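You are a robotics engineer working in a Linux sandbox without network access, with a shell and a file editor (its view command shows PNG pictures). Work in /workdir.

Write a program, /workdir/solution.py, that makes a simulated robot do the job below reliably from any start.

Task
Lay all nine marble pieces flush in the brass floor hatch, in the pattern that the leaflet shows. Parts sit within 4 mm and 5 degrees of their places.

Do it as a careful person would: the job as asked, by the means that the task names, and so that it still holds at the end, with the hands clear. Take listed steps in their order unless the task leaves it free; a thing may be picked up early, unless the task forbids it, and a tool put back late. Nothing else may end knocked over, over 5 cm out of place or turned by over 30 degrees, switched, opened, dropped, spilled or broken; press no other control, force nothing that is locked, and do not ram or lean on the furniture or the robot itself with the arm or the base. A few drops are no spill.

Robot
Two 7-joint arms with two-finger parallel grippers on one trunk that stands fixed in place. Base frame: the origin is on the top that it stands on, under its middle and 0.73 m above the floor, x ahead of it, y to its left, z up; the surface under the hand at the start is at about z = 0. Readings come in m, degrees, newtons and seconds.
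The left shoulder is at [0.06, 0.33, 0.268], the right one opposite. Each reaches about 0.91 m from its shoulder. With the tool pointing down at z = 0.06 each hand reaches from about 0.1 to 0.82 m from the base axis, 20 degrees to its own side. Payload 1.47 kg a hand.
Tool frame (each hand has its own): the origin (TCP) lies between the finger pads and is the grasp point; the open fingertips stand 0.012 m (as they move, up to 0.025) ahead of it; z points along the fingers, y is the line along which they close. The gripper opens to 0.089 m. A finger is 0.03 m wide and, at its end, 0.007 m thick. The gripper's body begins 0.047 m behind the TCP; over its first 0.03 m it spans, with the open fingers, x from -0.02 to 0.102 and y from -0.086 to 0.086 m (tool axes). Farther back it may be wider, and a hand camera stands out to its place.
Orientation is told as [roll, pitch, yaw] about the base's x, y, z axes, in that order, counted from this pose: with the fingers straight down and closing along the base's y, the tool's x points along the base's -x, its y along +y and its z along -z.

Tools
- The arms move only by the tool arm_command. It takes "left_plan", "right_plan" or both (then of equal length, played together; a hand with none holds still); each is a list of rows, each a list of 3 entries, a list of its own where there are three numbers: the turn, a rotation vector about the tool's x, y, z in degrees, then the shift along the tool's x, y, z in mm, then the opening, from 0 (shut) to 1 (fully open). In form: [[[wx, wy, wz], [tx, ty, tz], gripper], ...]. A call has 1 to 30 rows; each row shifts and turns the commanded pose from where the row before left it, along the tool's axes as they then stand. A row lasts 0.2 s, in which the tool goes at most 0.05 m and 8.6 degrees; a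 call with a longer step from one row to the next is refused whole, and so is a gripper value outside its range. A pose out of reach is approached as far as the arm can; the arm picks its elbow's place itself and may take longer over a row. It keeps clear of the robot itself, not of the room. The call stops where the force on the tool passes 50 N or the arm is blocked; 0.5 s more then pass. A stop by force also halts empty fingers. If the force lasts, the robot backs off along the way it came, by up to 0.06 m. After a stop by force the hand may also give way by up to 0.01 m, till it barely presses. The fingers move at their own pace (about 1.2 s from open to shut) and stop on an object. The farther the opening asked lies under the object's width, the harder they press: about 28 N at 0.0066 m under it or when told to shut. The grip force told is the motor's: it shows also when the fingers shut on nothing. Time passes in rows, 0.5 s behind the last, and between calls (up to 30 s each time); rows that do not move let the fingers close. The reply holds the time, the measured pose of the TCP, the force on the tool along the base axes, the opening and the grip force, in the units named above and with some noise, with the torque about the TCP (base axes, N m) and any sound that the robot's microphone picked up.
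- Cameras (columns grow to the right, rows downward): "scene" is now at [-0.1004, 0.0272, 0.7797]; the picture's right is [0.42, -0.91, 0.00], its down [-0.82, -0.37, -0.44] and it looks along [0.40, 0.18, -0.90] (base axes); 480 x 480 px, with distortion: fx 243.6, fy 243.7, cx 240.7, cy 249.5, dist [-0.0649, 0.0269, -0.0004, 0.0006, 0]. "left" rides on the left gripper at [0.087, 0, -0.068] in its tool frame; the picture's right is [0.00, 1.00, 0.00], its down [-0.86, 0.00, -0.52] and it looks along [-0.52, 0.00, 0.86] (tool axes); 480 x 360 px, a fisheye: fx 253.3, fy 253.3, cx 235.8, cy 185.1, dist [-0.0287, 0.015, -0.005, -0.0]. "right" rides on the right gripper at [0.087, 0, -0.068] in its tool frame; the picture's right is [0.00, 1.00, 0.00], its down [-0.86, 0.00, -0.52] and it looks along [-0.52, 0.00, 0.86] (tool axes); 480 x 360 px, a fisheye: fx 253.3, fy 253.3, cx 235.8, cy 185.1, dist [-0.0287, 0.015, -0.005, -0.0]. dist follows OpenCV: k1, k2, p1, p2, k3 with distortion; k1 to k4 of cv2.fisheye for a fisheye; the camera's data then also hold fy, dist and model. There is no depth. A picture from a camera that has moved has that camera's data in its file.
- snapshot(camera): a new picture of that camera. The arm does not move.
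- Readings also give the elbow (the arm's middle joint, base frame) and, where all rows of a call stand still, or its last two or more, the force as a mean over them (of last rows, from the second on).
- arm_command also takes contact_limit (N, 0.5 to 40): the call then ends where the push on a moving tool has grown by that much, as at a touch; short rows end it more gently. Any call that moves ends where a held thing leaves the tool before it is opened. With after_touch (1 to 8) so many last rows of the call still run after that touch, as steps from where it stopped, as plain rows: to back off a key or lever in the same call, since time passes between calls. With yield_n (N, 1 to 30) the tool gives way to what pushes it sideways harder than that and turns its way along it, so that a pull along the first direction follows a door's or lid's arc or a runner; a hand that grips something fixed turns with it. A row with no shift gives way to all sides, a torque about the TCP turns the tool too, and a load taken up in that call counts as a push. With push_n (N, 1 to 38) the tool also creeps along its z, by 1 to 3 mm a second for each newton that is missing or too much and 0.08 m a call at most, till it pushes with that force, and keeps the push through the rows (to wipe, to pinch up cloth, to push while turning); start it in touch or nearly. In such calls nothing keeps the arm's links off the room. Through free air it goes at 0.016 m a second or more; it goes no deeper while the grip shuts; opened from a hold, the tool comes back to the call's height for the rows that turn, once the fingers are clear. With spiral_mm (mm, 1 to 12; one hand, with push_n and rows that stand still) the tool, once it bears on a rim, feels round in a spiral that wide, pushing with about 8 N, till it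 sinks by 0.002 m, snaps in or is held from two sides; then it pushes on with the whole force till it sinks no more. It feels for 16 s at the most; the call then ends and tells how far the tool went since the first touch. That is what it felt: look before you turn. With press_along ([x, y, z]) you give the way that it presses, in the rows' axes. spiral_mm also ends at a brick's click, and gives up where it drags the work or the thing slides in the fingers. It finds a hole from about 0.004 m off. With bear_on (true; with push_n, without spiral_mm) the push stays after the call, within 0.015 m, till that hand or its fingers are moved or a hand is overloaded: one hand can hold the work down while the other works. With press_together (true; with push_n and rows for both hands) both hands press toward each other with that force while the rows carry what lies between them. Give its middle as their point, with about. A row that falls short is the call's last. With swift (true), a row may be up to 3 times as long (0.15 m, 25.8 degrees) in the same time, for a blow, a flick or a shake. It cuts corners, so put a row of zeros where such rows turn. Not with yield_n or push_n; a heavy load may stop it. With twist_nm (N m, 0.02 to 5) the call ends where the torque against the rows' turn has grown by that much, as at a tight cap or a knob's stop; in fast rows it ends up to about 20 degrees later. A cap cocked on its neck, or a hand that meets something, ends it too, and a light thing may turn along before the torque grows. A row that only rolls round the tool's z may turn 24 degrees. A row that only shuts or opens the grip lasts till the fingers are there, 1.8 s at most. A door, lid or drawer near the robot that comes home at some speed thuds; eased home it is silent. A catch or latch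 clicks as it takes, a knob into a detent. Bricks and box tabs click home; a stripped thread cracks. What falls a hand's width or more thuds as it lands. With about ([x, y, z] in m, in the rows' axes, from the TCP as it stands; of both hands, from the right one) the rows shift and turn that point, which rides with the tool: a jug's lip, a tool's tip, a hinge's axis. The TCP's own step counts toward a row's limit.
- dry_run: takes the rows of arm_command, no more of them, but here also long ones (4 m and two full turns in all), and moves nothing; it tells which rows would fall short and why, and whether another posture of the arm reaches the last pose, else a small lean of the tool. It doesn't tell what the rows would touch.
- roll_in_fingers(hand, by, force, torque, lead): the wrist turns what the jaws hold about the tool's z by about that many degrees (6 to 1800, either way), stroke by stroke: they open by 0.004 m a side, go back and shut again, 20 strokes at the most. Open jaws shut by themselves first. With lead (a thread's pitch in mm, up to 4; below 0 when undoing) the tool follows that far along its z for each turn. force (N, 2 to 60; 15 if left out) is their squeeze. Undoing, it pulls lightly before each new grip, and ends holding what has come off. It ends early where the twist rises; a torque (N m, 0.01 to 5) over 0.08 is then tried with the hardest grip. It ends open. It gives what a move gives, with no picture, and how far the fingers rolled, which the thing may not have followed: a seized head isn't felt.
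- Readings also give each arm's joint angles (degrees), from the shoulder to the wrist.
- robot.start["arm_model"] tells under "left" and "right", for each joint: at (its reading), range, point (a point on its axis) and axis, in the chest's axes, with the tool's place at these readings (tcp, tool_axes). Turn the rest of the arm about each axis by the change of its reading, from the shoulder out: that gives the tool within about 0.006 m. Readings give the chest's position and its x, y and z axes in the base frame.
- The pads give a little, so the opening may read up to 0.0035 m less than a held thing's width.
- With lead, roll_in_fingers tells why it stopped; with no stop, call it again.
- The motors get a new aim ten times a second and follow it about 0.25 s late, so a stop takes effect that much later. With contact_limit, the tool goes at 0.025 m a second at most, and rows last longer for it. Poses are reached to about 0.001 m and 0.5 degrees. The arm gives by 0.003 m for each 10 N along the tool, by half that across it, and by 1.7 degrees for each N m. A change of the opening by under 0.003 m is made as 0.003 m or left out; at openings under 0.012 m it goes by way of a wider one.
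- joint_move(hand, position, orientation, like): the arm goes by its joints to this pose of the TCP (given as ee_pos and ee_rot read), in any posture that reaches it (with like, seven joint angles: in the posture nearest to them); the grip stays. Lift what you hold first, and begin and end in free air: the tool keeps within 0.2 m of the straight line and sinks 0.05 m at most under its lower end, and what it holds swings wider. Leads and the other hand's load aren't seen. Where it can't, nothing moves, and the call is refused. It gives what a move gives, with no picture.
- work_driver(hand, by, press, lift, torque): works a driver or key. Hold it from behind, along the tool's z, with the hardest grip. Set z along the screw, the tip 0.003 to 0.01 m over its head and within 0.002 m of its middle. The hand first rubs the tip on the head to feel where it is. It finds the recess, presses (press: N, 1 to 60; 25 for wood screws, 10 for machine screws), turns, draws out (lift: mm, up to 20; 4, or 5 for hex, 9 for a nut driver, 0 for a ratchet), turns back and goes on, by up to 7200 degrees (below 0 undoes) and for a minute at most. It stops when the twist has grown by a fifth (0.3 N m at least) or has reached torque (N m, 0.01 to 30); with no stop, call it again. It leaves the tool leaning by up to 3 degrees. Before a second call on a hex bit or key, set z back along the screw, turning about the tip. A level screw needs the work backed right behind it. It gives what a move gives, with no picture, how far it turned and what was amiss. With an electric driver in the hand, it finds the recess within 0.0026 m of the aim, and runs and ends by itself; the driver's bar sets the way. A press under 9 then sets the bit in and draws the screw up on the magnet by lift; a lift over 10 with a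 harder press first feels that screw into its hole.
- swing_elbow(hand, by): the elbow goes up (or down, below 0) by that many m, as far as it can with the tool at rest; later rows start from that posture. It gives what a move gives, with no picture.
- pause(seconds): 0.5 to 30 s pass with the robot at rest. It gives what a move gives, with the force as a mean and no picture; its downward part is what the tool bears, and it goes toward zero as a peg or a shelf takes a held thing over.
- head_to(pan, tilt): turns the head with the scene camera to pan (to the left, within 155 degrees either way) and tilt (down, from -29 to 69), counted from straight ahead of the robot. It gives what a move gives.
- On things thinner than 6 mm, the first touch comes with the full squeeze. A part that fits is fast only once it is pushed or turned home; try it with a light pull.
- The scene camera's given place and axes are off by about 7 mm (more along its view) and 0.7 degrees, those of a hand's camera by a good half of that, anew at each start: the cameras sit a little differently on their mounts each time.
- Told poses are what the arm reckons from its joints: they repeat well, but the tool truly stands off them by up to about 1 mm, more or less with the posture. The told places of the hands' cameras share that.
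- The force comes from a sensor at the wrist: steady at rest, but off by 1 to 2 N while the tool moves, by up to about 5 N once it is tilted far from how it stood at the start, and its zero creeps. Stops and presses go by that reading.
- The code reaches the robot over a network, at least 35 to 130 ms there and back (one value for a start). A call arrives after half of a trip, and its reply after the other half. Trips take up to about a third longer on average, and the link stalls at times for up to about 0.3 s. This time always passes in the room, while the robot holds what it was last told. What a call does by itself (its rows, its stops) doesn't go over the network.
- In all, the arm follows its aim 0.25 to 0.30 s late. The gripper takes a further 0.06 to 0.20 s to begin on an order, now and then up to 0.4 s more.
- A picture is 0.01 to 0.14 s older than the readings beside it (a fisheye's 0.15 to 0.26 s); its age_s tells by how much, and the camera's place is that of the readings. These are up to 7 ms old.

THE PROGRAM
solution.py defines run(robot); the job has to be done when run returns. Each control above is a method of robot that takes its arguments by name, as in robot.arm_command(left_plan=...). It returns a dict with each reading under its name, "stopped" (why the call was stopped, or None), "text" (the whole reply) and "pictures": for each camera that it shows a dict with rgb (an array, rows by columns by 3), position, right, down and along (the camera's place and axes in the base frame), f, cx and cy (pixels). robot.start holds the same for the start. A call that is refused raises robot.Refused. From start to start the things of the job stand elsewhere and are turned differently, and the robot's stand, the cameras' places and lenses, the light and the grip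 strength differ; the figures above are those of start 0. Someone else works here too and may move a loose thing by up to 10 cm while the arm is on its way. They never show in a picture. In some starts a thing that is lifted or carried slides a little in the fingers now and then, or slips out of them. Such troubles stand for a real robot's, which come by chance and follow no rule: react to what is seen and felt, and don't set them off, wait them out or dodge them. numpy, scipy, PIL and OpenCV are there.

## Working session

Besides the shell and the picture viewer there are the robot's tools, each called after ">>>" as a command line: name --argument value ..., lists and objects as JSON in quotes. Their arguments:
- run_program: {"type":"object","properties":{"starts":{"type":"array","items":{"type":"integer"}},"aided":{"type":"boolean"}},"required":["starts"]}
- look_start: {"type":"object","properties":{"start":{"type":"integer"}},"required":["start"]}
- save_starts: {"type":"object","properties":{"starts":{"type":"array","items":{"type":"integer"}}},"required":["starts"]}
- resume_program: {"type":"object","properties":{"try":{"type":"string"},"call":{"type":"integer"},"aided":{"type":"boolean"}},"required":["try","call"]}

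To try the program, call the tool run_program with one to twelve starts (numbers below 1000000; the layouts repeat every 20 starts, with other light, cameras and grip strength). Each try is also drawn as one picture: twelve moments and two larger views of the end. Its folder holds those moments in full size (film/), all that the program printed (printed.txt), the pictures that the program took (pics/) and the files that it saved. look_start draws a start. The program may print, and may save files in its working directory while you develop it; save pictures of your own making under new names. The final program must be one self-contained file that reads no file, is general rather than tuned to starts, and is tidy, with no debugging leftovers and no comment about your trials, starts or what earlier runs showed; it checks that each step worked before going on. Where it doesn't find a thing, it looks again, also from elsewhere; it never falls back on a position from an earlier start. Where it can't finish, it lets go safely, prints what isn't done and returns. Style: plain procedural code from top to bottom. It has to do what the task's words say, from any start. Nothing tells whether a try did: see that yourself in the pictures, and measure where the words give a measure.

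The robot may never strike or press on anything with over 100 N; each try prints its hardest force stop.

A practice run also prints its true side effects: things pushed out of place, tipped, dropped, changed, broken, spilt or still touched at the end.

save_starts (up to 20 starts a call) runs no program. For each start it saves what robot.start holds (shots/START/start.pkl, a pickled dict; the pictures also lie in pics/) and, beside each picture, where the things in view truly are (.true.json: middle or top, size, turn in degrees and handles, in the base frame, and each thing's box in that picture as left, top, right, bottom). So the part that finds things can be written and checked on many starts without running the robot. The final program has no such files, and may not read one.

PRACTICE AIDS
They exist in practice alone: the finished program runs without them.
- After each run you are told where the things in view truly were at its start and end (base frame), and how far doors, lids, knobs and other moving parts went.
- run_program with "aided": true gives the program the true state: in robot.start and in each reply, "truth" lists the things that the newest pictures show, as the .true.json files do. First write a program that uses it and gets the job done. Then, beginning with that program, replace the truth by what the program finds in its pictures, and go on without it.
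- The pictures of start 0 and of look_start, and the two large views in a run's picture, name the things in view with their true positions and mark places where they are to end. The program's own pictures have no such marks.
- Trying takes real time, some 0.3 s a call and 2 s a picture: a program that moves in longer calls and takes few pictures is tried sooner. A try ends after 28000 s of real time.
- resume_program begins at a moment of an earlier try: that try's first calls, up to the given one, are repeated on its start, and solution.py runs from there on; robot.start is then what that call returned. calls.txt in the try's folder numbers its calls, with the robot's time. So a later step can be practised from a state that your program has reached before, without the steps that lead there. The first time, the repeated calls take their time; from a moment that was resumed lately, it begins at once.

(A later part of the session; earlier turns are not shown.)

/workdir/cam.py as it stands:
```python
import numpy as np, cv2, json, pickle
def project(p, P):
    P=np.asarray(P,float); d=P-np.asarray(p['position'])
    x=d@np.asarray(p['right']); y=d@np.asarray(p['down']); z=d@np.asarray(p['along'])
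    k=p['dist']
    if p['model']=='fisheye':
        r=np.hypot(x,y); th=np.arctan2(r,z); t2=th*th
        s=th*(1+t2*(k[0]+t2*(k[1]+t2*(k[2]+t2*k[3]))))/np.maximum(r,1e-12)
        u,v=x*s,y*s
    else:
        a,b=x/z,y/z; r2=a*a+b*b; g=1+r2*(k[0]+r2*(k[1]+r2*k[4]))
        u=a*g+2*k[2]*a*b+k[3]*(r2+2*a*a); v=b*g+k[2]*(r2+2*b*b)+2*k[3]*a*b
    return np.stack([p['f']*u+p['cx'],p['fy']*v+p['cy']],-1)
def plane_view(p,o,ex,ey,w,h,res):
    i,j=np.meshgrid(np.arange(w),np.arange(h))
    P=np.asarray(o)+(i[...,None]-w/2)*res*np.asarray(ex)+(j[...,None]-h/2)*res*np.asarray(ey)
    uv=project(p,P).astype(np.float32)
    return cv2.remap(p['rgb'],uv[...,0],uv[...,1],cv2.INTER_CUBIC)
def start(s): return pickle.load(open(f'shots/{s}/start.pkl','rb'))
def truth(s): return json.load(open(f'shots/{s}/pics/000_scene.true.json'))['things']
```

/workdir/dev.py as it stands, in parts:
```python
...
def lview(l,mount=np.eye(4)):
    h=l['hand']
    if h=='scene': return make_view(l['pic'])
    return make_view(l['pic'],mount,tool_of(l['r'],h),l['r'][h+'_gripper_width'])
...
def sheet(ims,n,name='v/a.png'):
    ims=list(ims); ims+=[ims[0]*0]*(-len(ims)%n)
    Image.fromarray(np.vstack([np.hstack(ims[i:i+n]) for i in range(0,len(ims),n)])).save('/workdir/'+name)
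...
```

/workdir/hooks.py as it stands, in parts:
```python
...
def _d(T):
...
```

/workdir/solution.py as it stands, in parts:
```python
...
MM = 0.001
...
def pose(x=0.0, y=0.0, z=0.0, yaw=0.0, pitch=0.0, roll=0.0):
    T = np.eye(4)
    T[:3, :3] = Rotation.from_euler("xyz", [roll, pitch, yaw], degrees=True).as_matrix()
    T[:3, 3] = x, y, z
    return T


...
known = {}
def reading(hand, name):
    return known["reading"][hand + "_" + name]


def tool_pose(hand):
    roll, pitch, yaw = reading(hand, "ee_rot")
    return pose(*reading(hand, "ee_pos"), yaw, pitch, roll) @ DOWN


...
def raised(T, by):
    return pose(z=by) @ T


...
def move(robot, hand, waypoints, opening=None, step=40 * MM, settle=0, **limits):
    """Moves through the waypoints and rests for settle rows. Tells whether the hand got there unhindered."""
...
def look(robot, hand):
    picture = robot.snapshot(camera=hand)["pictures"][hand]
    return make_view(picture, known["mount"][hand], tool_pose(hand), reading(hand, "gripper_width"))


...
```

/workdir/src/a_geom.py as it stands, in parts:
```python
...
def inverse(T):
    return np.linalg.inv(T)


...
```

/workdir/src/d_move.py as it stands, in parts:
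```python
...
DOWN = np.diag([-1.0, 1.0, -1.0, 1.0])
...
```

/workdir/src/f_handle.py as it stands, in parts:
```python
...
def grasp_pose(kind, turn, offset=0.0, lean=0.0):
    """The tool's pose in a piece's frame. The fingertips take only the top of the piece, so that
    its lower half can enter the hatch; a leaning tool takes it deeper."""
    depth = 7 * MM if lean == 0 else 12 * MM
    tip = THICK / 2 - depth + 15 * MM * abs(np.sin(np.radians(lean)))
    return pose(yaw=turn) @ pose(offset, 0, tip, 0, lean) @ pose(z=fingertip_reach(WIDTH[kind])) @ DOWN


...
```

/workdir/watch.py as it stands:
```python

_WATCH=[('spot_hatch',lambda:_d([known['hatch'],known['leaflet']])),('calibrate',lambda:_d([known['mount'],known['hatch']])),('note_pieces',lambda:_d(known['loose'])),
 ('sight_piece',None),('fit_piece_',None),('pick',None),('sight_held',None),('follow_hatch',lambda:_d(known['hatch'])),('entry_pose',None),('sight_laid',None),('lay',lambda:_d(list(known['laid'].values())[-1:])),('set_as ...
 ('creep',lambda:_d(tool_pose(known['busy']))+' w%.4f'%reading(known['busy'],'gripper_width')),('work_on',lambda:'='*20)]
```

View /workdir/runs/006_start16/film.png

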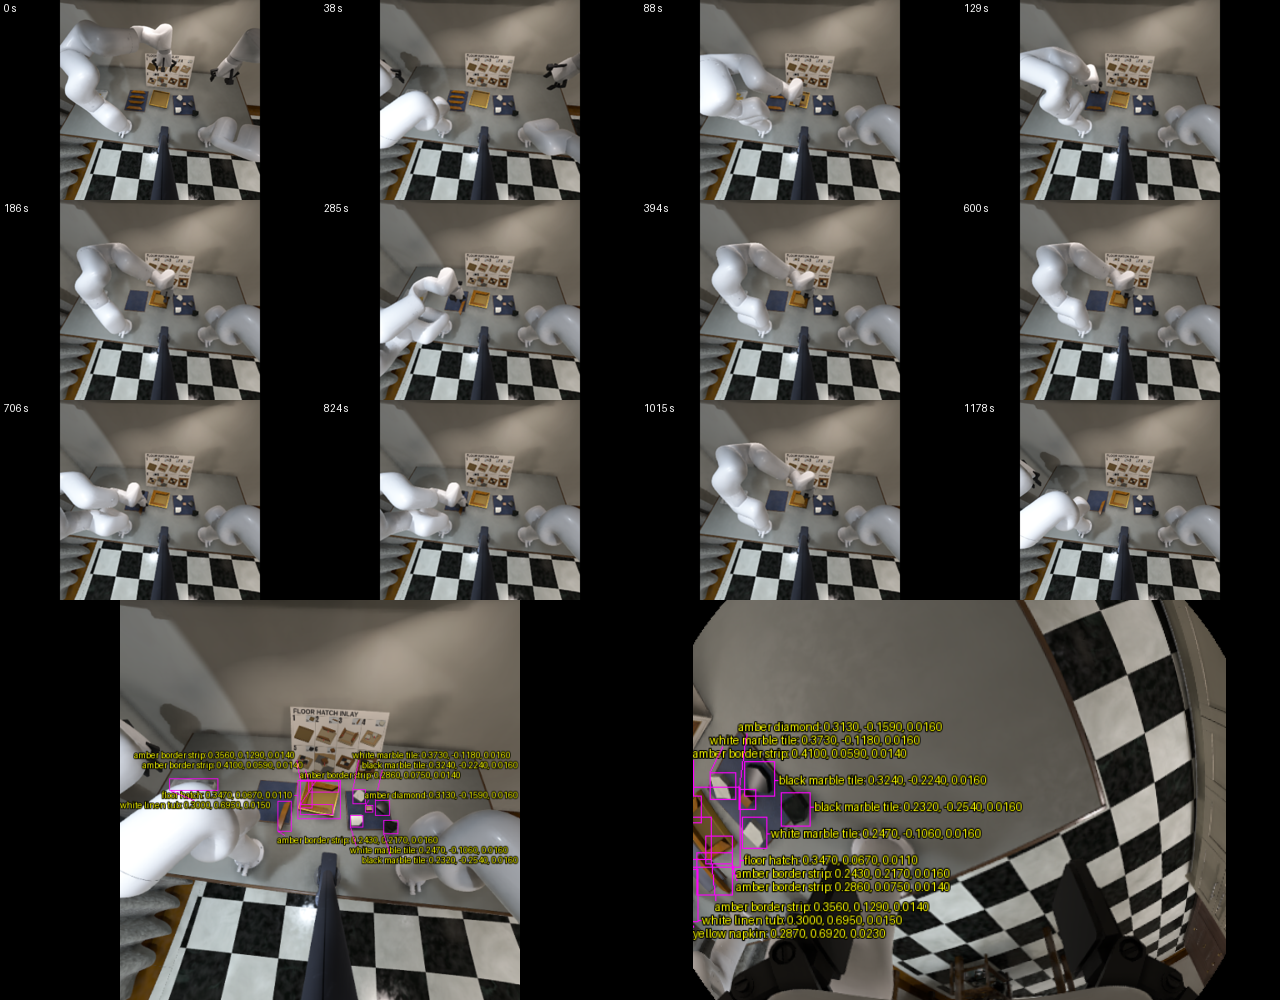

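```bash
cd /workdir && grep -v '^ *$' runs/006_start16/printed.txt | cut -c1-200 | sed -n 150,200p; python3 - <<'E'
import json
t=json.load(open('shots/16/pics/000_scene.true.json')) if __import__('os').path.exists('shots/16/pics/000_scene.true.json') else None
import glob; print(glob.glob('shots/16/**',recursive=True))
E
```

```text
#190 follow_hatch (view190) -> True [346.3 68.2 21.9|y-7.4 r0.0 p0.0]
   #191 arm_command left [0.3391, 0.0033, 0.055] w 0.0245 F [0.2, 0.4, -1.1] stopped in row 5 (left hand): the force on the tool changed by as much as was asked; the commanded pose now li []
#191 creep (left, ([339.2 4.4 57.7|y172.6 r-0.1 p0.0], [339.2 4.4 50.5|y172.6 r-0.1 p0.0], [338.7 4.5 47.5|y172.6 r-0.1 p0.0])) -> False [339.1 3.3 55.0|y172.8 r-0.1 p-0.2] w0.0245
   #194 TRUTH [('strip', (0.339, 0.003, 0.034), -7.0, 0)]
#194 sight_held (view194, strip, [-0.7 -0.6 25.9|y-180.0 r0.1 p0.0]) -> [-0.8 -0.6 25.9|y180.0 r0.1 p0.1] 
#194 follow_hatch (view194) -> True [346.5 68.1 22.0|y-7.4 r0.0 p0.0]
   #195 arm_command left [0.3397, 0.0034, 0.0541] w 0.0245 F [0.3, 0.8, -0.9] stopped in row 6 (left hand): the force on the tool changed by as much as was asked; the commanded pose now li []
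#195 creep (left, ([339.5 4.3 57.9|y172.6 r-0.1 p0.1], [339.5 4.3 50.7|y172.6 r-0.1 p0.1], [339.0 4.5 47.7|y172.6 r-0.1 p0.1])) -> False [339.7 3.4 54.1|y172.8 r-0.1 p-0.1] w0.0245
   #198 TRUTH [('strip', (0.34, 0.004, 0.035), -7.0, 0)]
#198 sight_held (view198, strip, [-0.8 -0.6 25.9|y180.0 r0.1 p0.1]) -> [-0.7 -0.6 25.9|y180.0 r0.1 p0.1] 
#198 follow_hatch (view198) -> True [346.6 68.1 21.8|y-7.3 r0.0 p0.0]
   #199 arm_command left [0.3387, 0.0038, 0.0541] w 0.0245 F [-0.1, 0.9, -0.4] stopped in row 6 (left hand): the force on the tool changed by as much as was asked; the commanded pose now li []
#199 creep (left, ([339.6 4.3 57.8|y172.6 r-0.1 p0.1], [339.6 4.3 50.5|y172.6 r-0.1 p0.1], [339.1 4.5 47.5|y172.6 r-0.1 p0.1])) -> False [338.7 3.8 54.1|y172.8 r-0.1 p-0.2] w0.0245
   #202 TRUTH [('strip', (0.34, 0.004, 0.034), -7.0, 0)]
#202 sight_held (view202, strip, [-0.7 -0.6 25.9|y180.0 r0.1 p0.1]) -> [-0.7 -0.6 26.0|y180.0 r0.1 p0.1] 
#202 follow_hatch (view202) -> True [346.6 68.2 21.9|y-7.4 r0.0 p0.0]
   #203 arm_command left [0.3393, 0.0039, 0.0538] w 0.0245 F [0.2, 1.8, 1.8] stopped in row 6 (left hand): the force on the tool changed by as much as was asked; the commanded pose now li []
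#203 creep (left, ([339.4 4.3 57.9|y172.6 r-0.1 p0.1], [339.4 4.3 50.5|y172.6 r-0.1 p0.1], [339.0 4.5 47.5|y172.6 r-0.1 p0.1])) -> False [339.3 3.9 53.8|y172.8 r-0.1 p-0.2] w0.0245
#206 sight_held (view206, strip, [-0.7 -0.6 26.0|y180.0 r0.1 p0.1]) -> [-0.8 -0.6 26.0|y180.0 r0.1 p0.2] 
#206 follow_hatch (view206) -> True [346.6 68.1 21.9|y-7.4 r0.0 p0.0]
   #207 arm_command left [0.3391, 0.0039, 0.0539] w 0.0245 F [0.5, 0.7, -0.5] stopped in row 7 (left hand): the force on the tool changed by as much as was asked; the commanded pose now li []
#207 creep (left, ([339.6 4.3 57.9|y172.6 r-0.1 p0.2], [339.6 4.3 50.6|y172.6 r-0.1 p0.2], [339.1 4.5 47.6|y172.6 r-0.1 p0.2])) -> False [339.1 3.9 53.9|y172.8 r-0.1 p-0.1] w0.0245
   #210 TRUTH [('strip', (0.34, 0.003, 0.035), -7.0, 0)]
#210 sight_held (view210, strip, [-0.8 -0.6 26.0|y180.0 r0.1 p0.2]) -> [-0.9 -0.6 26.0|y180.0 r0.1 p0.1] 
#210 follow_hatch (view210) -> True [346.2 68.0 21.4|y-7.4 r0.0 p0.0]
   #211 arm_command left [0.3389, 0.0035, 0.0547] w 0.0245 F [0.4, 0.4, -1.3] stopped in row 6 (left hand): the force on the tool changed by as much as was asked; the commanded pose now li []
#211 creep (left, ([339.3 4.2 57.4|y172.6 r-0.1 p0.1], [339.3 4.2 50.1|y172.6 r-0.1 p0.1], [338.8 4.3 47.1|y172.6 r-0.1 p0.1])) -> False [338.9 3.5 54.7|y172.8 r-0.1 p-0.2] w0.0245
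   #214 TRUTH [('strip', (0.34, 0.004, 0.034), -8.0, 0)]
#214 sight_held (view214, strip, [-0.9 -0.6 26.0|y180.0 r0.1 p0.1]) -> [-1.0 -0.4 26.1|y-180.0 r0.2 p0.0] 
#214 follow_hatch (view214) -> True [346.2 68.3 21.3|y-7.4 r0.0 p0.0]
   #215 arm_command left [0.3393, 0.0038, 0.0547] w 0.0245 F [0.0, 0.4, -1.5] stopped in row 6 (left hand): the force on the tool changed by as much as was asked; the commanded pose now li []
#215 creep (left, ([339.5 4.7 57.4|y172.6 r-0.2 p0.0], [339.5 4.7 50.0|y172.6 r-0.2 p0.0], [339.0 4.8 47.0|y172.6 r-0.2 p0.0])) -> False [339.3 3.8 54.7|y172.3 r-0.1 p-0.1] w0.0245
   #218 TRUTH [('strip', (0.34, 0.004, 0.035), -8.0, 0)]
#218 sight_held (view218, strip, [-1.0 -0.4 26.1|y-180.0 r0.2 p0.0]) -> [-1.0 -0.3 26.2|y-179.9 r0.2 p-0.1] 
#218 follow_hatch (view218) -> True [346.4 67.9 21.6|y-7.4 r0.0 p0.0]
   #219 arm_command left [0.3402, 0.0043, 0.0532] w 0.0245 F [0.0, 1.1, -0.3] stopped in row 8 (left hand): the force on the tool changed by as much as was asked; the commanded pose now li []
#219 creep (left, ([339.7 4.4 57.9|y172.7 r-0.2 p-0.1], [339.7 4.4 50.3|y172.7 r-0.2 p-0.1], [339.2 4.6 47.3|y172.7 r-0.2 p-0.1])) -> False [340.2 4.3 53.2|y172.5 r-0.1 p0.0] w0.0245
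   #222 TRUTH [('strip', (0.34, 0.003, 0.035), -8.0, 0), ('strip', (0.409, 0.059, 0.014), 83.0, 0)]
#222 sight_held (view222, strip, [-1.0 -0.3 26.2|y-179.9 r0.2 p-0.1]) -> [-1.1 -0.4 26.1|y-179.9 r0.2 p0.0] 
#222 follow_hatch (view222) -> True [346.2 68.1 21.5|y-7.4 r0.0 p0.0]
   #223 arm_command left [0.3401, 0.004, 0.0536] w 0.0245 F [0.6, 0.8, 0.0] stopped in row 7 (left hand): the force on the tool changed by as much as was asked; the commanded pose now li []
#223 creep (left, ([339.6 4.5 57.6|y172.7 r-0.2 p0.0], [339.6 4.5 50.1|y172.7 r-0.2 p0.0], [339.1 4.6 47.1|y172.7 r-0.2 p0.0])) -> False [340.1 4.0 53.6|y172.4 r-0.1 p0.1] w0.0245
   #228 arm_command left [0.2413, 0.2163, 0.0411] w 0.0245 F [-0.3, 0.2, 1.4] stopped in row 18 (left hand): the force on the tool changed by as much as was asked; the commanded pose now l []
#230 set_aside (left, strip, [-1.1 -0.4 26.1|y-179.9 r0.2 p0.0]) -> None ((strip, [240.2 216.9 15.0|y-7.3 r-0.1 p0.1]))
#230 lay (left, strip, [-0.3 0.0 25.7|y180.0 r0.0 p-0.0], 3) -> False ([0.0 61.9 -8.0|y-179.5 r0.0 p-0.0])
#230 work_on ((3)) -> None ====================
   #233 TRUTH [('strip', (0.242, 0.216, 0.016), -7.0, 0)]
#233 sight_piece ((view233), 5) -> True 
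#235 sight_piece ((view235), 5) -> True 
#235 sight_piece ((view233, view235), 5) -> True 
#237 creep (left, ([241.1 216.8 41.5|y172.7 r0.0 p0.0])) -> True [241.2 216.1 41.4|y172.8 r0.1 p-0.2] w0.0347
['shots/16/', 'shots/16/start.pkl', 'shots/16/pics', 'shots/16/pics/000_scene.png', 'shots/16/pics/000_left.json', 'shots/16/pics/000_left.png', 'shots/16/pics/000_scene.json', 'shots/16/pics/000_scene.true.json', 'shots/16/pics/000_right.true.json', 'shots/16/pics/000_right.png', 'shots/16/pics/000_left.true.json', 'shots/16/pics/000_right.json']
```

```bash
cd /workdir && cat > t4.py <<'E'
from dev import *
def load(run):
    L=pickle.load(open(glob.glob('runs/%s*/log.pkl'%run)[0],'rb'))
    for l in L: l['pic']['rgb']=cv2.imdecode(l['pic']['rgb'],1)
    return {l['n']:l for l in L}
if __name__=='__main__':
    L=load('006')
    ims=[]
    for n in (73,93,125,190):
        l=L[n]; v=lview(l,l['known']['mount'][l['hand']])
        ims.append(cv2.resize(v['image'][20:330,60:420],None,fx=2.5,fy=2.5,interpolation=cv2.INTER_CUBIC).clip(0,255).astype(np.uint8))
    sheet(ims,2)
E
python3 t4.py
```

```text
(no output)
```

View /workdir/v/a.png

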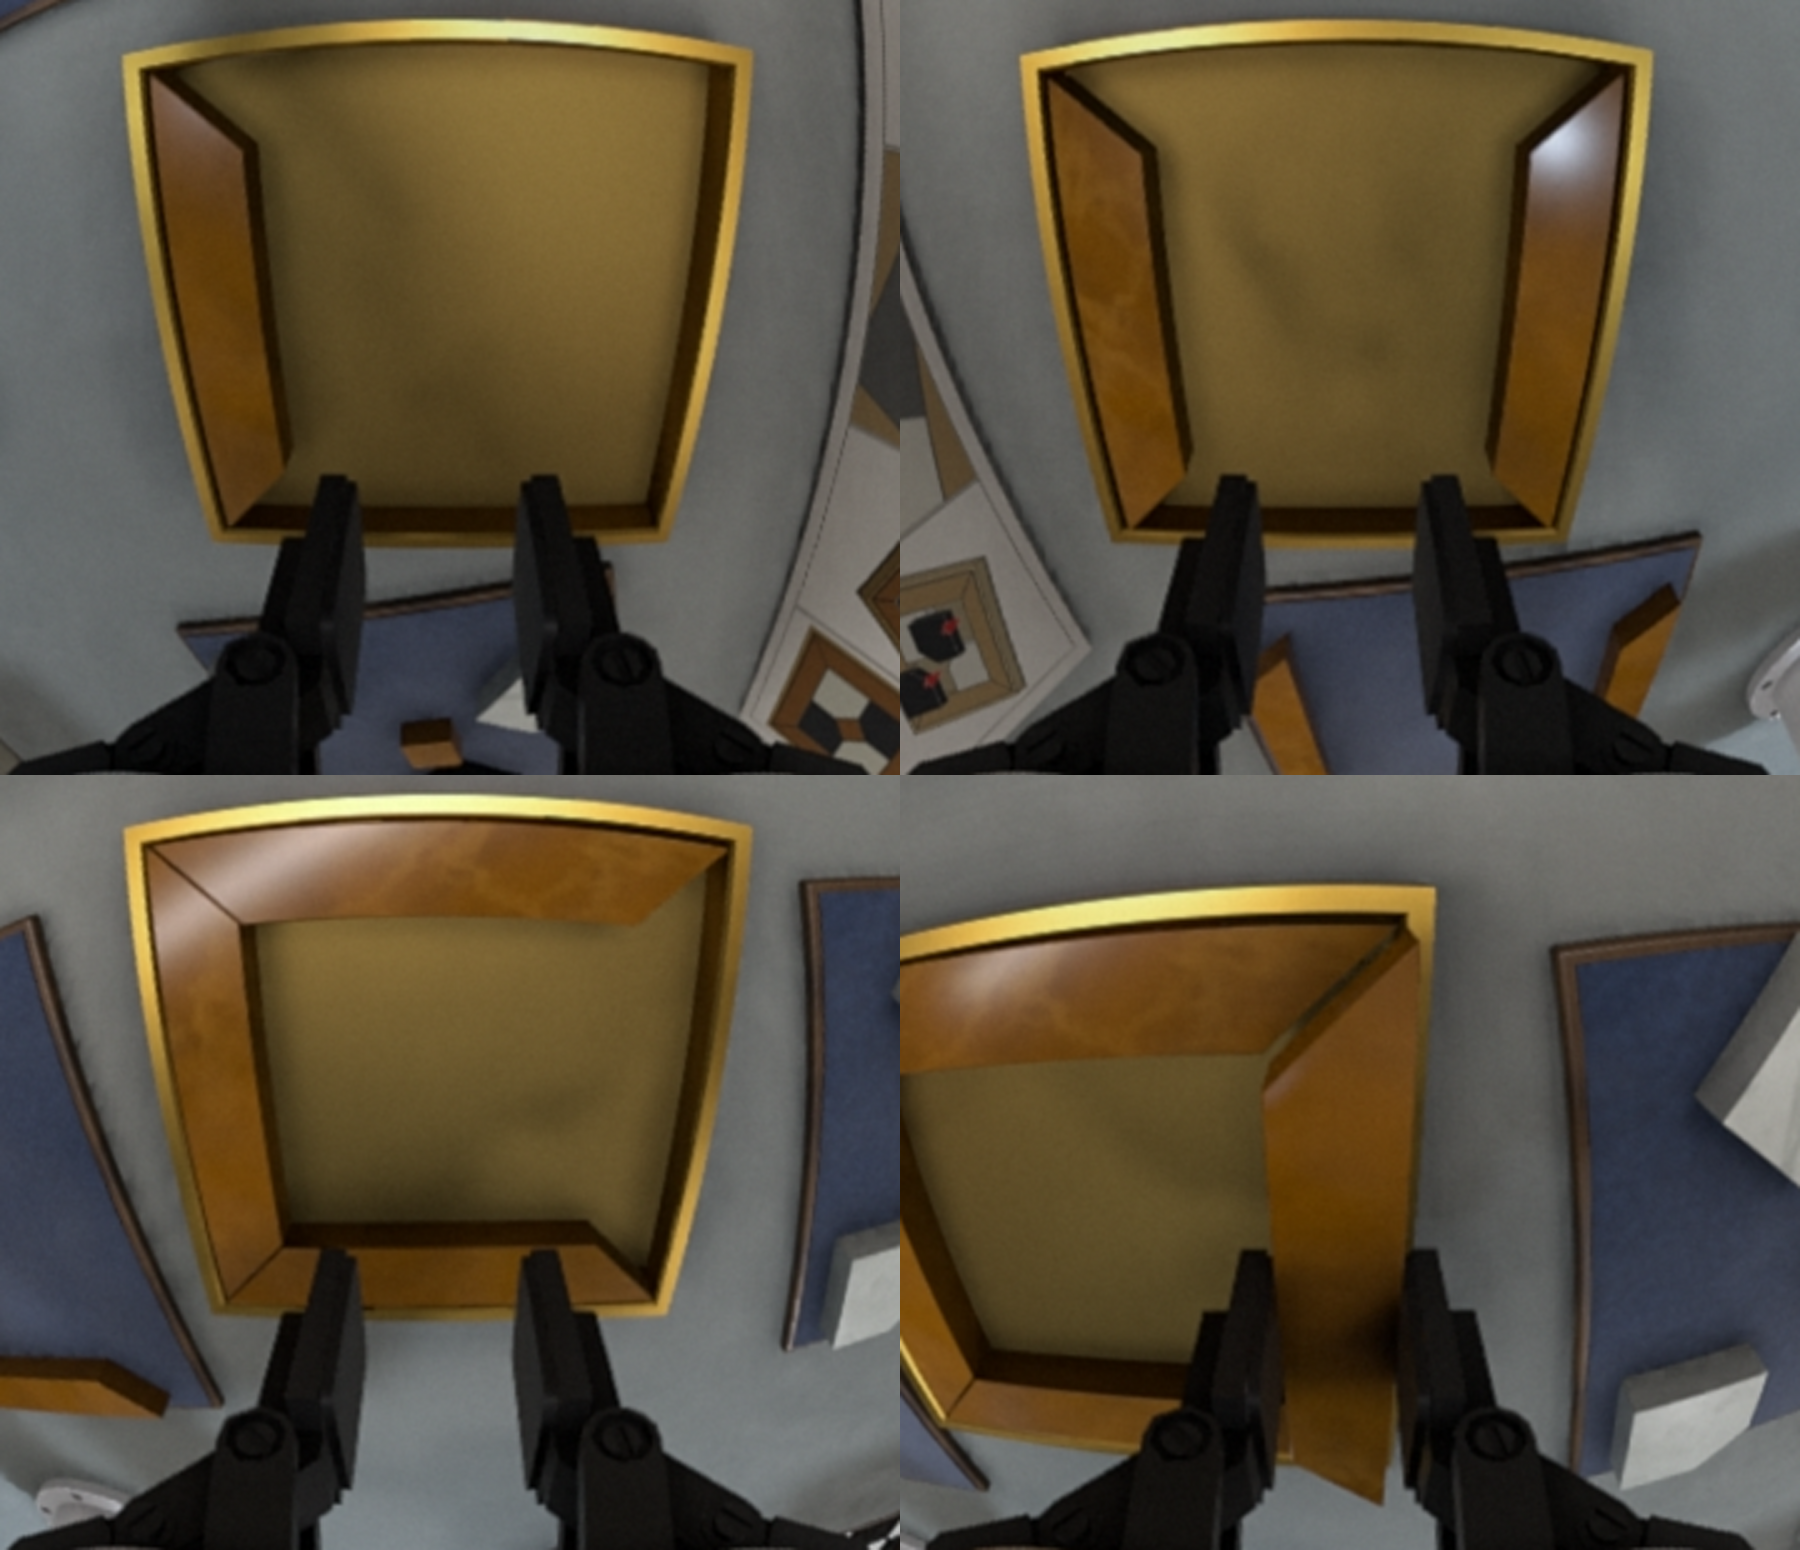

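```bash
cd /workdir && python3 - <<'E'
import json
t=json.load(open('shots/16/pics/000_scene.true.json'))
print(type(t))
for x in (t if isinstance(t,list) else t.get('things',t)): print(x)
E
cat dims.py | head -50; ls runs runs/006_start16 | head -40; sed -n 60,75p runs/006_start16/calls.txt | cut -c1-300
```

```text
<class 'dict'>
{'name': 'floor hatch', 'centre': [0.347, 0.068, 0.011], 'size': [0.162, 0.162, 0.022], 'yaw': 173.0, 'tilt': 0, 'foot_top_z': [0.0, 0.022], 'box': [213, 216, 264, 262]}
{'name': 'amber border strip', 'centre': [0.231, 0.28, 0.016], 'size': [0.149, 0.024, 0.016], 'yaw': -90.0, 'tilt': 0, 'foot_top_z': [0.008, 0.024], 'box': [158, 254, 198, 264]}
{'name': 'white marble tile', 'centre': [0.247, -0.106, 0.016], 'size': [0.049, 0.049, 0.016], 'yaw': 6.0, 'tilt': 0, 'foot_top_z': [0.008, 0.024], 'box': [276, 258, 291, 272]}
{'name': 'amber border strip', 'centre': [0.287, 0.28, 0.016], 'size': [0.149, 0.024, 0.016], 'yaw': 90.0, 'tilt': 0, 'foot_top_z': [0.008, 0.024], 'box': [164, 240, 202, 250]}
{'name': 'black marble tile', 'centre': [0.324, -0.224, 0.016], 'size': [0.049, 0.049, 0.016], 'yaw': 48.0, 'tilt': 0, 'foot_top_z': [0.008, 0.024], 'box': [306, 240, 323, 258]}
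{'name': 'amber border strip', 'centre': [0.343, 0.28, 0.016], 'size': [0.149, 0.024, 0.016], 'yaw': -90.0, 'tilt': 0, 'foot_top_z': [0.008, 0.024], 'box': [166, 229, 203, 238]}
{'name': 'white marble tile', 'centre': [0.373, -0.118, 0.016], 'size': [0.049, 0.049, 0.016], 'yaw': 56.0, 'tilt': 0, 'foot_top_z': [0.008, 0.024], 'box': [279, 227, 294, 244]}
{'name': 'amber border strip', 'centre': [0.399, 0.28, 0.016], 'size': [0.149, 0.024, 0.016], 'yaw': -90.0, 'tilt': 0, 'foot_top_z': [0.008, 0.024], 'box': [169, 217, 206, 226]}
{'name': 'black marble tile', 'centre': [0.232, -0.254, 0.016], 'size': [0.049, 0.049, 0.016], 'yaw': -8.0, 'tilt': 0, 'foot_top_z': [0.008, 0.024], 'box': [316, 264, 333, 280]}
{'name': 'amber diamond', 'centre': [0.313, -0.159, 0.016], 'size': [0.026, 0.026, 0.016], 'yaw': -84.0, 'tilt': 0, 'foot_top_z': [0.008, 0.024], 'box': [294, 246, 303, 254]}
{'name': 'leaflet', 'centre': [0.585, 0.011, 0.133], 'size': [0.42, 0.193, 0.265], 'yaw': -90.0, 'tilt': 0, 'foot_top_z': [0.0, 0.265], 'box': [204, 128, 324, 214]}
{'name': 'blue parts board', 'centre': [0.313, -0.159, 0.004], 'size': [0.2, 0.2, 0.008], 'yaw': -84.0, 'tilt': 0, 'foot_top_z': [0.0, 0.008], 'box': [270, 229, 327, 276]}
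{'name': 'blue parts board', 'centre': [0.315, 0.28, 0.004], 'size': [0.19, 0.22, 0.008], 'yaw': -90.0, 'tilt': 0, 'foot_top_z': [0.0, 0.008], 'box': [154, 216, 213, 269]}
import numpy as np, cv2, pickle, sys
from scipy.spatial.transform import Rotation as Ro
from scipy.optimize import least_squares
from cam import project
from PIL import Image
def corrected(p,c):
    B=np.stack([p['right'],p['down'],p['along']],1); u,_,vt=np.linalg.svd(B); B=u@vt
    B2=B@Ro.from_rotvec(c[3:6]).as_matrix()
    return dict(p,position=p['position']+B@c[:3],right=B2[:,0],down=B2[:,1],along=B2[:,2])
def sq(h,z): return np.array([[h,h,z],[-h,h,z],[-h,-h,z],[h,-h,z]])
def ring(V,n=20):
    t=np.linspace(0.06,0.94,n)[:,None]
    A=V;B=np.roll(V,-1,0)
    return (A[:,None]*(1-t)+B[:,None]*t).reshape(-1,3), np.repeat((B-A)/np.linalg.norm(B-A,axis=1)[:,None],n,0)
def edges(img,uv,nrm,rng):
    s=np.arange(-rng-1,rng+1.01,0.25); tg=nrm[:,::-1]*[1,-1]
    P=uv[:,None,None]+s[None,:,None,None]*nrm[:,None,None]+np.arange(-2,2.1)[None,None,:,None]*tg[:,None,None]
    P=P.astype(np.float32)
    v=cv2.remap(img,P[...,0].reshape(len(uv),-1),P[...,1].reshape(len(uv),-1),cv2.INTER_CUBIC).reshape(len(uv),len(s),5,3).mean(2)
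    g=np.linalg.norm(v[:,4:]-v[:,:-4],axis=2); s=s[2:-2]
    k=np.argmax(g[:,1:-1],1)+1; i=np.arange(len(uv))
    a,b,c=g[i,k-1],g[i,k],g[i,k+1]
    ok=(b>=a)&(b>=c)&(b>6)
    return s[k]+0.25*0.5*(a-c)/np.minimum(a-2*b+c,-1e-6),ok
def hatch_pts(x):
    ho,hi,zt,zf,zb=x[4:9]
    R=Ro.from_euler('z',x[3]).as_matrix(); out=[]
    for h,z in [(ho,0),(hi,0),(hi,-zf),(ho,-zb)]:
        P,T=ring(sq(h,z)); out.append((P@R.T+x[:3],T@R.T))
    return np.vstack([o[0] for o in out]),np.vstack([o[1] for o in out])
def solve(L,hand,H,yaw):
    V=[l for l in L if l['hand']==hand and l['tag']=='hatch']
    x=np.array([H[0],H[1],0.022,np.radians(yaw),0.081,0.076,0,0.016,0.022,0,0,0,0,0,0]+[0]*3*len(V),float)
    kind=np.repeat(np.arange(4),80)
    def cam(x,i):
        p=corrected(V[i]['pic'],x[9:15]); p['position']=p['position']+x[15+3*i:18+3*i]; return p
    for it,rng in enumerate([12,10,8,5,3,2,1.5,1.5]):
        obs=[]
        P,T=hatch_pts(x)
        for i,v in enumerate(V):
            p=cam(x,i); uv=project(p,P); t=project(p,P+T*1e-4)-uv; t/=np.linalg.norm(t,axis=1)[:,None]; n=t[:,::-1]*[1,-1]
            img=v['pic']['rgb'].astype(np.float32)
            if it<3:
                f=img; img=np.repeat((np.clip((f[...,0]-f[...,2])/(f.sum(2)+20),0.08,0.2)*1000)[...,None],3,2).astype(np.float32)
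            d,ok=edges(img,uv,n,rng)
            out=np.cross(T,[0,0,1]); e=p['position']-P; e/=np.linalg.norm(e,axis=1)[:,None]; facing=(out*e).sum(1)
            ok&=(uv[:,0]>5)&(uv[:,0]<475)&(uv[:,1]>5)&(uv[:,1]<355)&~((uv[:,1]>228)&(np.abs(np.abs(uv[:,0]-240)-130)<50))
            if it<3: ok&=np.where(facing>0,kind==3,kind==0)
            else: ok&=np.where(kind==2,facing<-0.15,np.where(kind==3,facing>0.15,True))&(np.abs(facing)>0.1)
            obs.append((np.where(ok)[0],(uv+d[:,None]*n)[ok],n[ok]))
runs:
002_start1
003_start8
004_start8
005_start1
006_start16

runs/006_start16:
calls.txt
film
film.png
log.pkl
pics
printed.txt
solution.py
60 76.0 s arm_command
61 76.1 s dry_run
62 81.7 s arm_command
63 81.8 s snapshot
64 83.2 s arm_command
65 83.3 s snapshot
66 84.6 s arm_command
67 84.7 s snapshot
68 87.6 s arm_command
69 88.8 s arm_command
70 89.8 s arm_command
71 89.9 s dry_run
72 91.3 s arm_command
73 91.4 s snapshot
74 91.7 s dry_run
75 93.8 s arm_command
```

View /workdir/start0/pics/000_right.png

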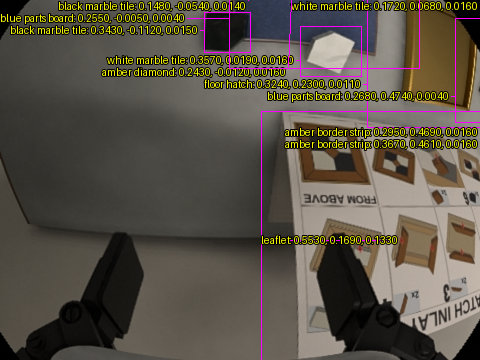

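```bash
cd /workdir && cat >> dev.py <<'E'
def load(run):
    L=pickle.load(open(glob.glob('/workdir/runs/%s*/log.pkl'%run)[0],'rb'))
    for l in L: l['pic']['rgb']=cv2.imdecode(l['pic']['rgb'],1)
    return {l['n']:l for l in L}
def kview(l): return lview(l,l['known']['mount'].get(l['hand'],np.eye(4)))
def zoom(l,u,v,r=50,S=8,g=0.6):
    im=np.pad(l['pic']['rgb'],((r,r),(r,r),(0,0)))[v:v+2*r,u:u+2*r].astype(np.float32)
    return (255*(cv2.resize(im,None,fx=S,fy=S,interpolation=cv2.INTER_CUBIC).clip(0,255)/255)**g).astype(np.uint8)
E
python3 - <<'E'
from dev import *
L=load('006')
ims=[zoom(L[190],250,100,40,7),zoom(L[190],110,255,40,7),zoom(L[73],325,215,40,7),zoom(L[73],135,65,40,7),zoom(L[98],236,110,40,7),zoom(L[190],395,290,40,7)]
sheet(ims,3)
E
```

```text
(no output)
```

View /workdir/v/a.png

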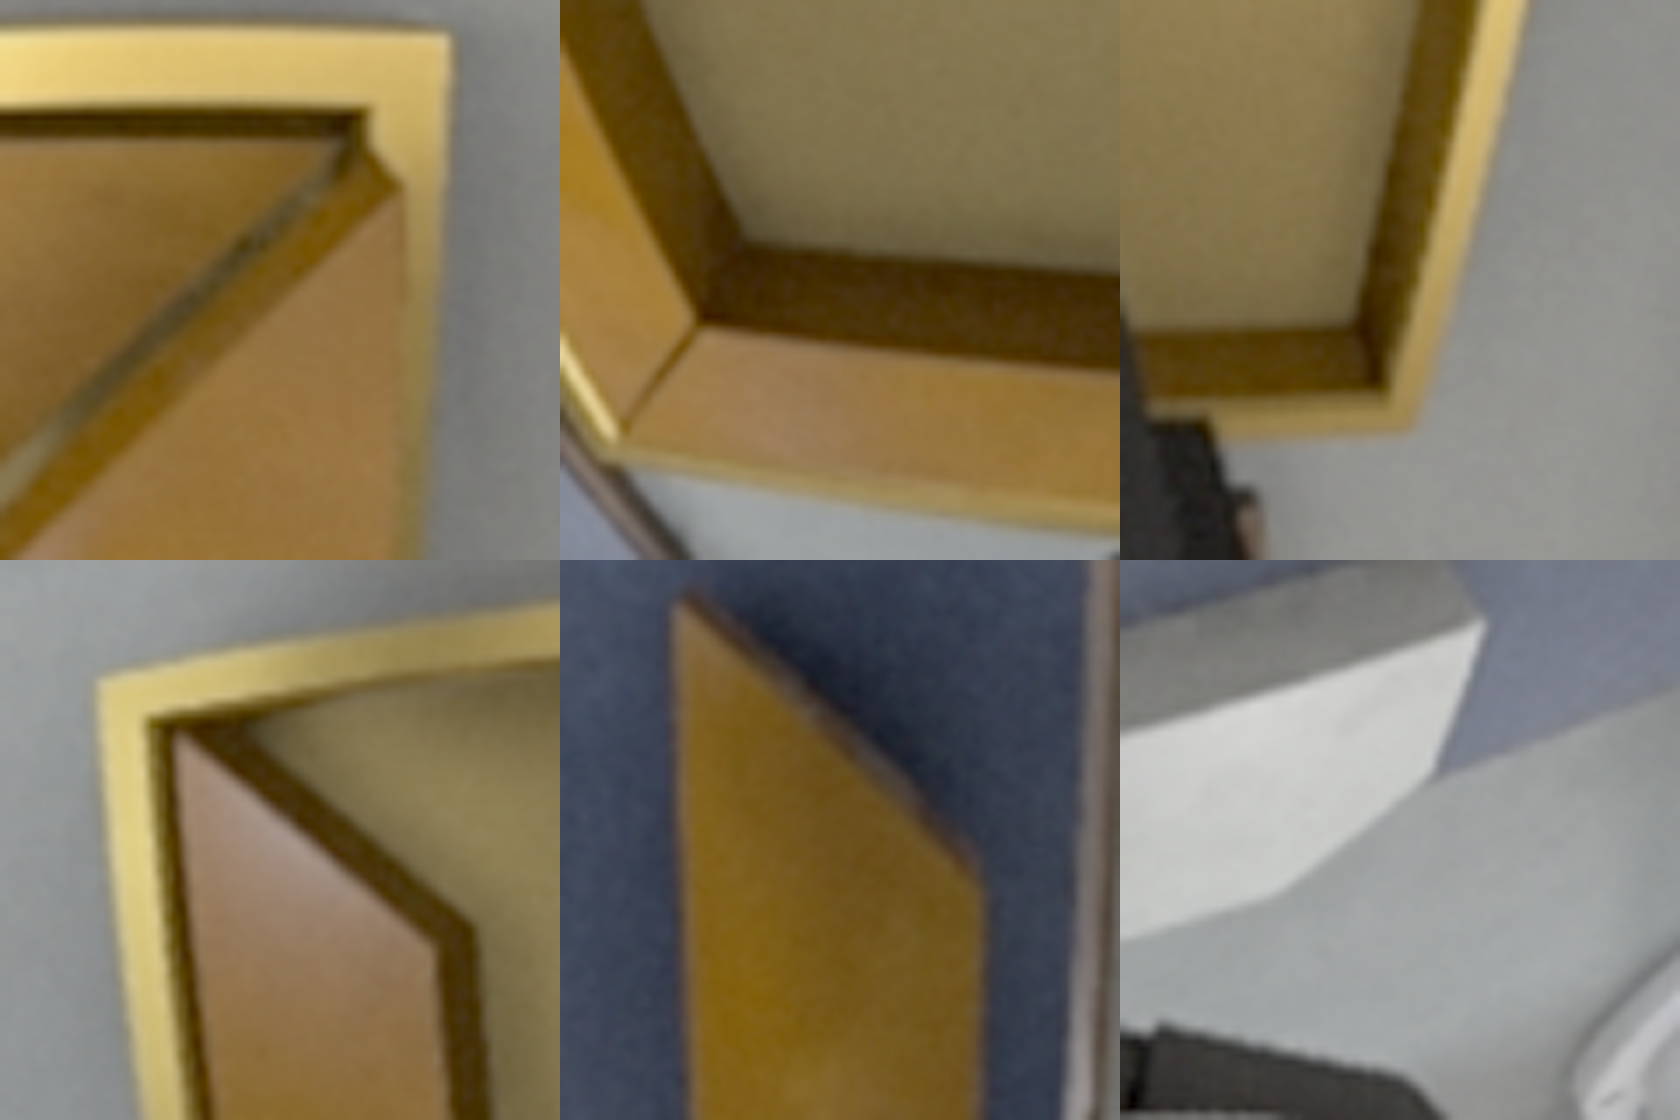

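```bash
cd /workdir && cat > mkexp.py <<'E'
"""usage: mkexp.py RUN CALL expfile  -> solution.py that restores `known` from that run's log and runs exp's run()"""
import sys,pickle,glob,base64,subprocess
run,call,exp=sys.argv[1],int(sys.argv[2]),sys.argv[3]
L=pickle.load(open(glob.glob('/workdir/runs/%s*/log.pkl'%run)[0],'rb'))
l=[l for l in L if l['n']<=call][-1]
src=''.join(open(f).read() for f in sorted(glob.glob('/workdir/src/[a-z]_*.py')))
k=dict(l['known'],reading=l['r'])
src+='\nimport pickle,base64\nknown.update(pickle.loads(base64.b64decode(%r)))\n'%base64.b64encode(pickle.dumps(k))
src+=open(exp).read()+open('/workdir/watch.py').read()+open('/workdir/hooks.py').read()
open('/workdir/solution.py','w').write(src)
E
cat > e1.py <<'E'
def run(robot):
    h='left'; base=known['aim'][h]
    def rep(tag):
        T=tool_pose(h); print(tag,'aim',_d(known['aim'][h]),'miss',np.round((T-known['aim'][h])[:3,3]*1000,1),'F',reading(h,'wrist_force'),'M',reading(h,'wrist_torque'))
    for off in (-3,0):
        b=pose(y=off*MM)@base
        move(robot,h,[raised(b,10*MM),b],step=5*MM,settle=3); rep('top')
        for dz in (-2,-3,-4,-5,-6,-7,-8,-9,-10):
            move(robot,h,[raised(b,dz*MM)],settle=3); rep('off %d dz %d'%(off,dz))
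            if reading(h,'wrist_force')[2]>9: break
        look(robot,h)
        move(robot,h,[b],settle=3); rep('back')
        look(robot,h)
E
python3 mkexp.py 006 190 e1.py
```

```text
(no output)
```

>>> resume_program --try "006_start16" --call 190 --aided true

```text
start 16: the program ran to its end; ended at 266 s after 23 calls; force stops 0; side effects: border is still touched; picture: runs/007_start16/film.png
truly, at the start (base frame, m): floor hatch middle [0.347, 0.068, 0.011], turned 173.0 degrees; amber border strip middle [0.231, 0.28, 0.016], turned -90.0 degrees; white marble tile middle [0.247, -0.106, 0.016], turned 6.0 degrees; amber border strip middle [0.287, 0.28, 0.016], turned 90.0 degrees; black marble tile middle [0.324, -0.224, 0.016], turned 48.0 degrees; amber border strip middle [0.343, 0.28, 0.016], turned -90.0 degrees; white marble tile middle [0.373, -0.118, 0.016], turned 56.0 degrees; amber border strip middle [0.399, 0.28, 0.016], turned -90.0 degrees; black marble tile middle [0.232, -0.254, 0.016], turned -8.0 degrees; amber diamond middle [0.313, -0.159, 0.016], turned -84.0 degrees; leaflet middle [0.585, 0.011, 0.133], turned -90.0 degrees; blue parts board middle [0.313, -0.159, 0.004], turned -84.0 degrees; blue parts board middle [0.315, 0.28, 0.004], turned -90.0 degrees
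truly, at the end (base frame, m): floor hatch middle [0.347, 0.068, 0.011], turned 173.0 degrees; amber border strip middle [0.339, 0.003, 0.034], turned -7.0 degrees; white marble tile middle [0.247, -0.106, 0.016], turned 6.0 degrees; amber border strip middle [0.286, 0.075, 0.014], turned -97.0 degrees; black marble tile middle [0.324, -0.224, 0.016], turned 48.0 degrees; amber border strip middle [0.409, 0.059, 0.014], turned 83.0 degrees; white marble tile middle [0.373, -0.118, 0.016], turned 56.0 degrees; amber border strip middle [0.356, 0.129, 0.014], turned 173.0 degrees; black marble tile middle [0.232, -0.254, 0.016], turned -8.0 degrees; amber diamond middle [0.313, -0.159, 0.016], turned -84.0 degrees; blue parts board middle [0.313, -0.159, 0.004], turned -84.0 degrees; leaflet middle [0.585, 0.011, 0.133], turned -90.0 degrees; blue parts board middle [0.315, 0.28, 0.004], turned -90.0 degrees
```

```bash
cd /workdir && grep -v '^ *$' runs/007_start16/printed.txt | cut -c1-220
```

```text
top aim [338.9 0.8 58.9|y172.8 r-0.1 p-0.1] miss [ 0.1 -0.8 -0.6] F [0.2, 0.5, -1.2] M [-0.07, 0.01, -0.01]
off -3 dz -2 aim [338.9 0.8 56.9|y172.8 r-0.1 p-0.1] miss [-0.2 -0.6 -0.3] F [0.3, 0.4, -1.1] M [-0.06, 0.03, 0.0]
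off -3 dz -3 aim [338.9 0.8 55.9|y172.8 r-0.1 p-0.1] miss [-0.2 -0.7  0.1] F [0.5, 0.3, -1.0] M [-0.05, 0.05, 0.0]
off -3 dz -4 aim [338.9 0.8 54.9|y172.8 r-0.1 p-0.1] miss [-0.1 -0.9  0.6] F [-0.2, 0.7, 1.8] M [-0.14, -0.13, 0.0]
off -3 dz -5 aim [338.9 0.8 53.9|y172.8 r-0.1 p-0.1] miss [ 0.1 -1.1  1.4] F [1.0, 0.1, 2.1] M [-0.05, 0.21, 0.0]
off -3 dz -6 aim [338.9 0.8 52.9|y172.8 r-0.1 p-0.1] miss [ 0.1 -1.2  2.4] F [-1.1, 1.9, 5.9] M [-0.09, -0.1, 0.05]
off -3 dz -7 aim [338.9 0.8 51.9|y172.8 r-0.1 p-0.1] miss [ 0.2 -1.3  3.3] F [-2.1, 3.2, 9.1] M [-0.07, 0.02, 0.04]
   #8 TRUTH [('hatch', (0.347, 0.068, 0.011), 173.0, 0), ('strip', (0.34, 0.0, 0.03), -7.0, 0), ('white', (0.247, -0.106, 0.016), 6.0, 0), ('strip', (0.286, 0.075, 0.014), -97.0, 0), ('black', (0.324, -0.224, 0.016), 48.
back aim [338.9 0.8 58.9|y172.8 r-0.1 p-0.1] miss [-0.5 -1.1 -0.3] F [0.2, 0.3, -1.3] M [-0.07, 0.02, 0.0]
   #10 TRUTH [('strip', (0.339, 0.0, 0.033), -7.0, 0)]
top aim [338.9 3.8 58.9|y172.8 r-0.1 p-0.1] miss [-0.2 -0.6 -0.7] F [0.1, 0.5, -1.1] M [-0.07, 0.01, 0.0]
off 0 dz -2 aim [338.9 3.8 56.9|y172.8 r-0.1 p-0.1] miss [-0.4 -0.8  0.1] F [0.0, 0.3, -1.2] M [-0.05, -0.01, 0.0]
off 0 dz -3 aim [338.9 3.8 55.9|y172.8 r-0.1 p-0.1] miss [-0.2 -0.4 -0.4] F [0.2, 0.7, -1.1] M [-0.11, 0.01, 0.0]
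off 0 dz -4 aim [338.9 3.8 54.9|y172.8 r-0.1 p-0.1] miss [-0.2 -0.3 -0. ] F [0.3, 0.6, -1.3] M [-0.1, 0.03, 0.01]
off 0 dz -5 aim [338.9 3.8 53.9|y172.8 r-0.1 p-0.1] miss [-0.2 -0.4  0.1] F [-0.3, 3.3, 0.9] M [-0.06, -0.04, 0.02]
off 0 dz -6 aim [338.9 3.8 52.9|y172.8 r-0.1 p-0.1] miss [-0.1 -0.4  1.1] F [-1.0, 4.3, 3.2] M [-0.04, -0.1, 0.06]
off 0 dz -7 aim [338.9 3.8 51.9|y172.8 r-0.1 p-0.1] miss [-0.  -0.4  2.1] F [-1.7, 5.5, 6.1] M [-0.05, -0.04, 0.07]
off 0 dz -8 aim [338.9 3.8 50.9|y172.8 r-0.1 p-0.1] miss [ 0.3 -0.2  2.9] F [-1.9, 6.6, 8.7] M [0.0, 0.13, -0.03]
off 0 dz -9 aim [338.9 3.8 49.9|y172.8 r-0.1 p-0.1] miss [1.  0.3 3.4] F [-0.5, 6.1, 6.8] M [-0.03, -0.15, 0.11]
off 0 dz -10 aim [338.9 3.8 48.9|y172.8 r-0.1 p-0.1] miss [1.  0.3 4.2] F [-2.0, 7.9, 11.7] M [-0.03, 0.21, -0.12]
   #21 TRUTH [('strip', (0.34, 0.004, 0.028), -7.0, 1), ('strip', (0.409, 0.059, 0.014), 83.0, 0)]
back aim [338.9 3.8 58.9|y172.8 r-0.1 p-0.1] miss [-0.1 -1.1 -0.5] F [0.3, 0.3, -1.0] M [-0.05, 0.04, 0.01]
   #23 TRUTH [('strip', (0.339, 0.003, 0.034), -7.0, 1)]
END calls 23 real 45 laid {1:[-0.4 0.5 -0.0|y1.0 r0.0 p0.0], 0:[0.2 0.6 -0.0|y-0.3 r0.0 p0.0], 2:[-0.0 0.6 -0.0|y0.5 r0.0 p-0.0]}
```

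```bash
cd /workdir && cat > e2.py <<'E'
def run(robot):
    h='left'; H=known['hatch']; held=pose(0,0,-25.4*MM)@DOWN; held=inverse(grasp_pose('strip',0))
    def tool(x,y,depth): return H@pose(x*MM,y*MM,(8-depth)*MM,-90)@inverse(held)
    def now():
        T=inverse(H)@tool_pose(h)@held; return np.round([T[0,3]*1000,T[1,3]*1000,8-T[2,3]*1000],1), np.round(H[:3,:3].T@reading(h,'wrist_force'),1)
    move(robot,h,[tool(-61,0,-4)],step=5*MM,settle=2)
    for depth in (1,2.5,4,7.5):
        move(robot,h,[tool(-61.5,0,depth)],step=2*MM,settle=3); F0=now()[1]
        for x in np.arange(-62.5,-67,-0.5):
            move(robot,h,[tool(x,0,depth)],settle=3); p,F=now(); print('wall depth',depth,'cmd',x,p,np.round(F-F0,1))
            if np.linalg.norm(F-F0)>2: break
        move(robot,h,[tool(-61.5,0,depth)],step=2*MM,settle=1)
    move(robot,h,[tool(-40,0,7.5)],step=5*MM,settle=1)
    for depth in (2.5,7.5,14):
        for s in (1,-1):
            move(robot,h,[tool(-40,0,depth)],step=2*MM,settle=3); F0=now()[1]
            for y in np.arange(1,6,0.5)*s:
                move(robot,h,[tool(-40,y,depth)],settle=3); p,F=now(); print('end depth',depth,'cmd',y,p,np.round(F-F0,1))
                if np.linalg.norm(F-F0)>2: break
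            move(robot,h,[tool(-40,0,depth)],step=2*MM,settle=1)
    look(robot,h)
E
python3 mkexp.py 006 67 e2.py
```

```text
(no output)
```

>>> resume_program --try "006_start16" --call 67 --aided true

```text
start 16: the program ran to its end; ended at 158 s after 54 calls; force stops 0; side effects: border is still touched; picture: runs/008_start16/film.png
truly, at the start (base frame, m): floor hatch middle [0.347, 0.068, 0.011], turned 173.0 degrees; amber border strip middle [0.231, 0.28, 0.016], turned -90.0 degrees; white marble tile middle [0.247, -0.106, 0.016], turned 6.0 degrees; amber border strip middle [0.287, 0.28, 0.016], turned 90.0 degrees; black marble tile middle [0.324, -0.224, 0.016], turned 48.0 degrees; amber border strip middle [0.343, 0.28, 0.016], turned -90.0 degrees; white marble tile middle [0.373, -0.118, 0.016], turned 56.0 degrees; amber border strip middle [0.399, 0.28, 0.016], turned -90.0 degrees; black marble tile middle [0.232, -0.254, 0.016], turned -8.0 degrees; amber diamond middle [0.313, -0.159, 0.016], turned -84.0 degrees; leaflet middle [0.585, 0.011, 0.133], turned -90.0 degrees; blue parts board middle [0.313, -0.159, 0.004], turned -84.0 degrees; blue parts board middle [0.315, 0.28, 0.004], turned -90.0 degrees
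truly, at the end (base frame, m): floor hatch middle [0.347, 0.068, 0.011], turned 173.0 degrees; amber border strip middle [0.231, 0.28, 0.016], turned -90.0 degrees; white marble tile middle [0.247, -0.106, 0.016], turned 6.0 degrees; amber border strip middle [0.307, 0.073, 0.015], turned -97.0 degrees; black marble tile middle [0.324, -0.224, 0.016], turned 48.0 degrees; amber border strip middle [0.343, 0.28, 0.016], turned -90.0 degrees; white marble tile middle [0.373, -0.118, 0.016], turned 56.0 degrees; amber border strip middle [0.399, 0.28, 0.016], turned -90.0 degrees; black marble tile middle [0.232, -0.254, 0.016], turned -8.0 degrees; amber diamond middle [0.313, -0.159, 0.016], turned -84.0 degrees; blue parts board middle [0.315, 0.28, 0.004], turned -90.0 degrees; blue parts board middle [0.313, -0.159, 0.004], turned -84.0 degrees; leaflet middle [0.585, 0.011, 0.133], turned -90.0 degrees
```

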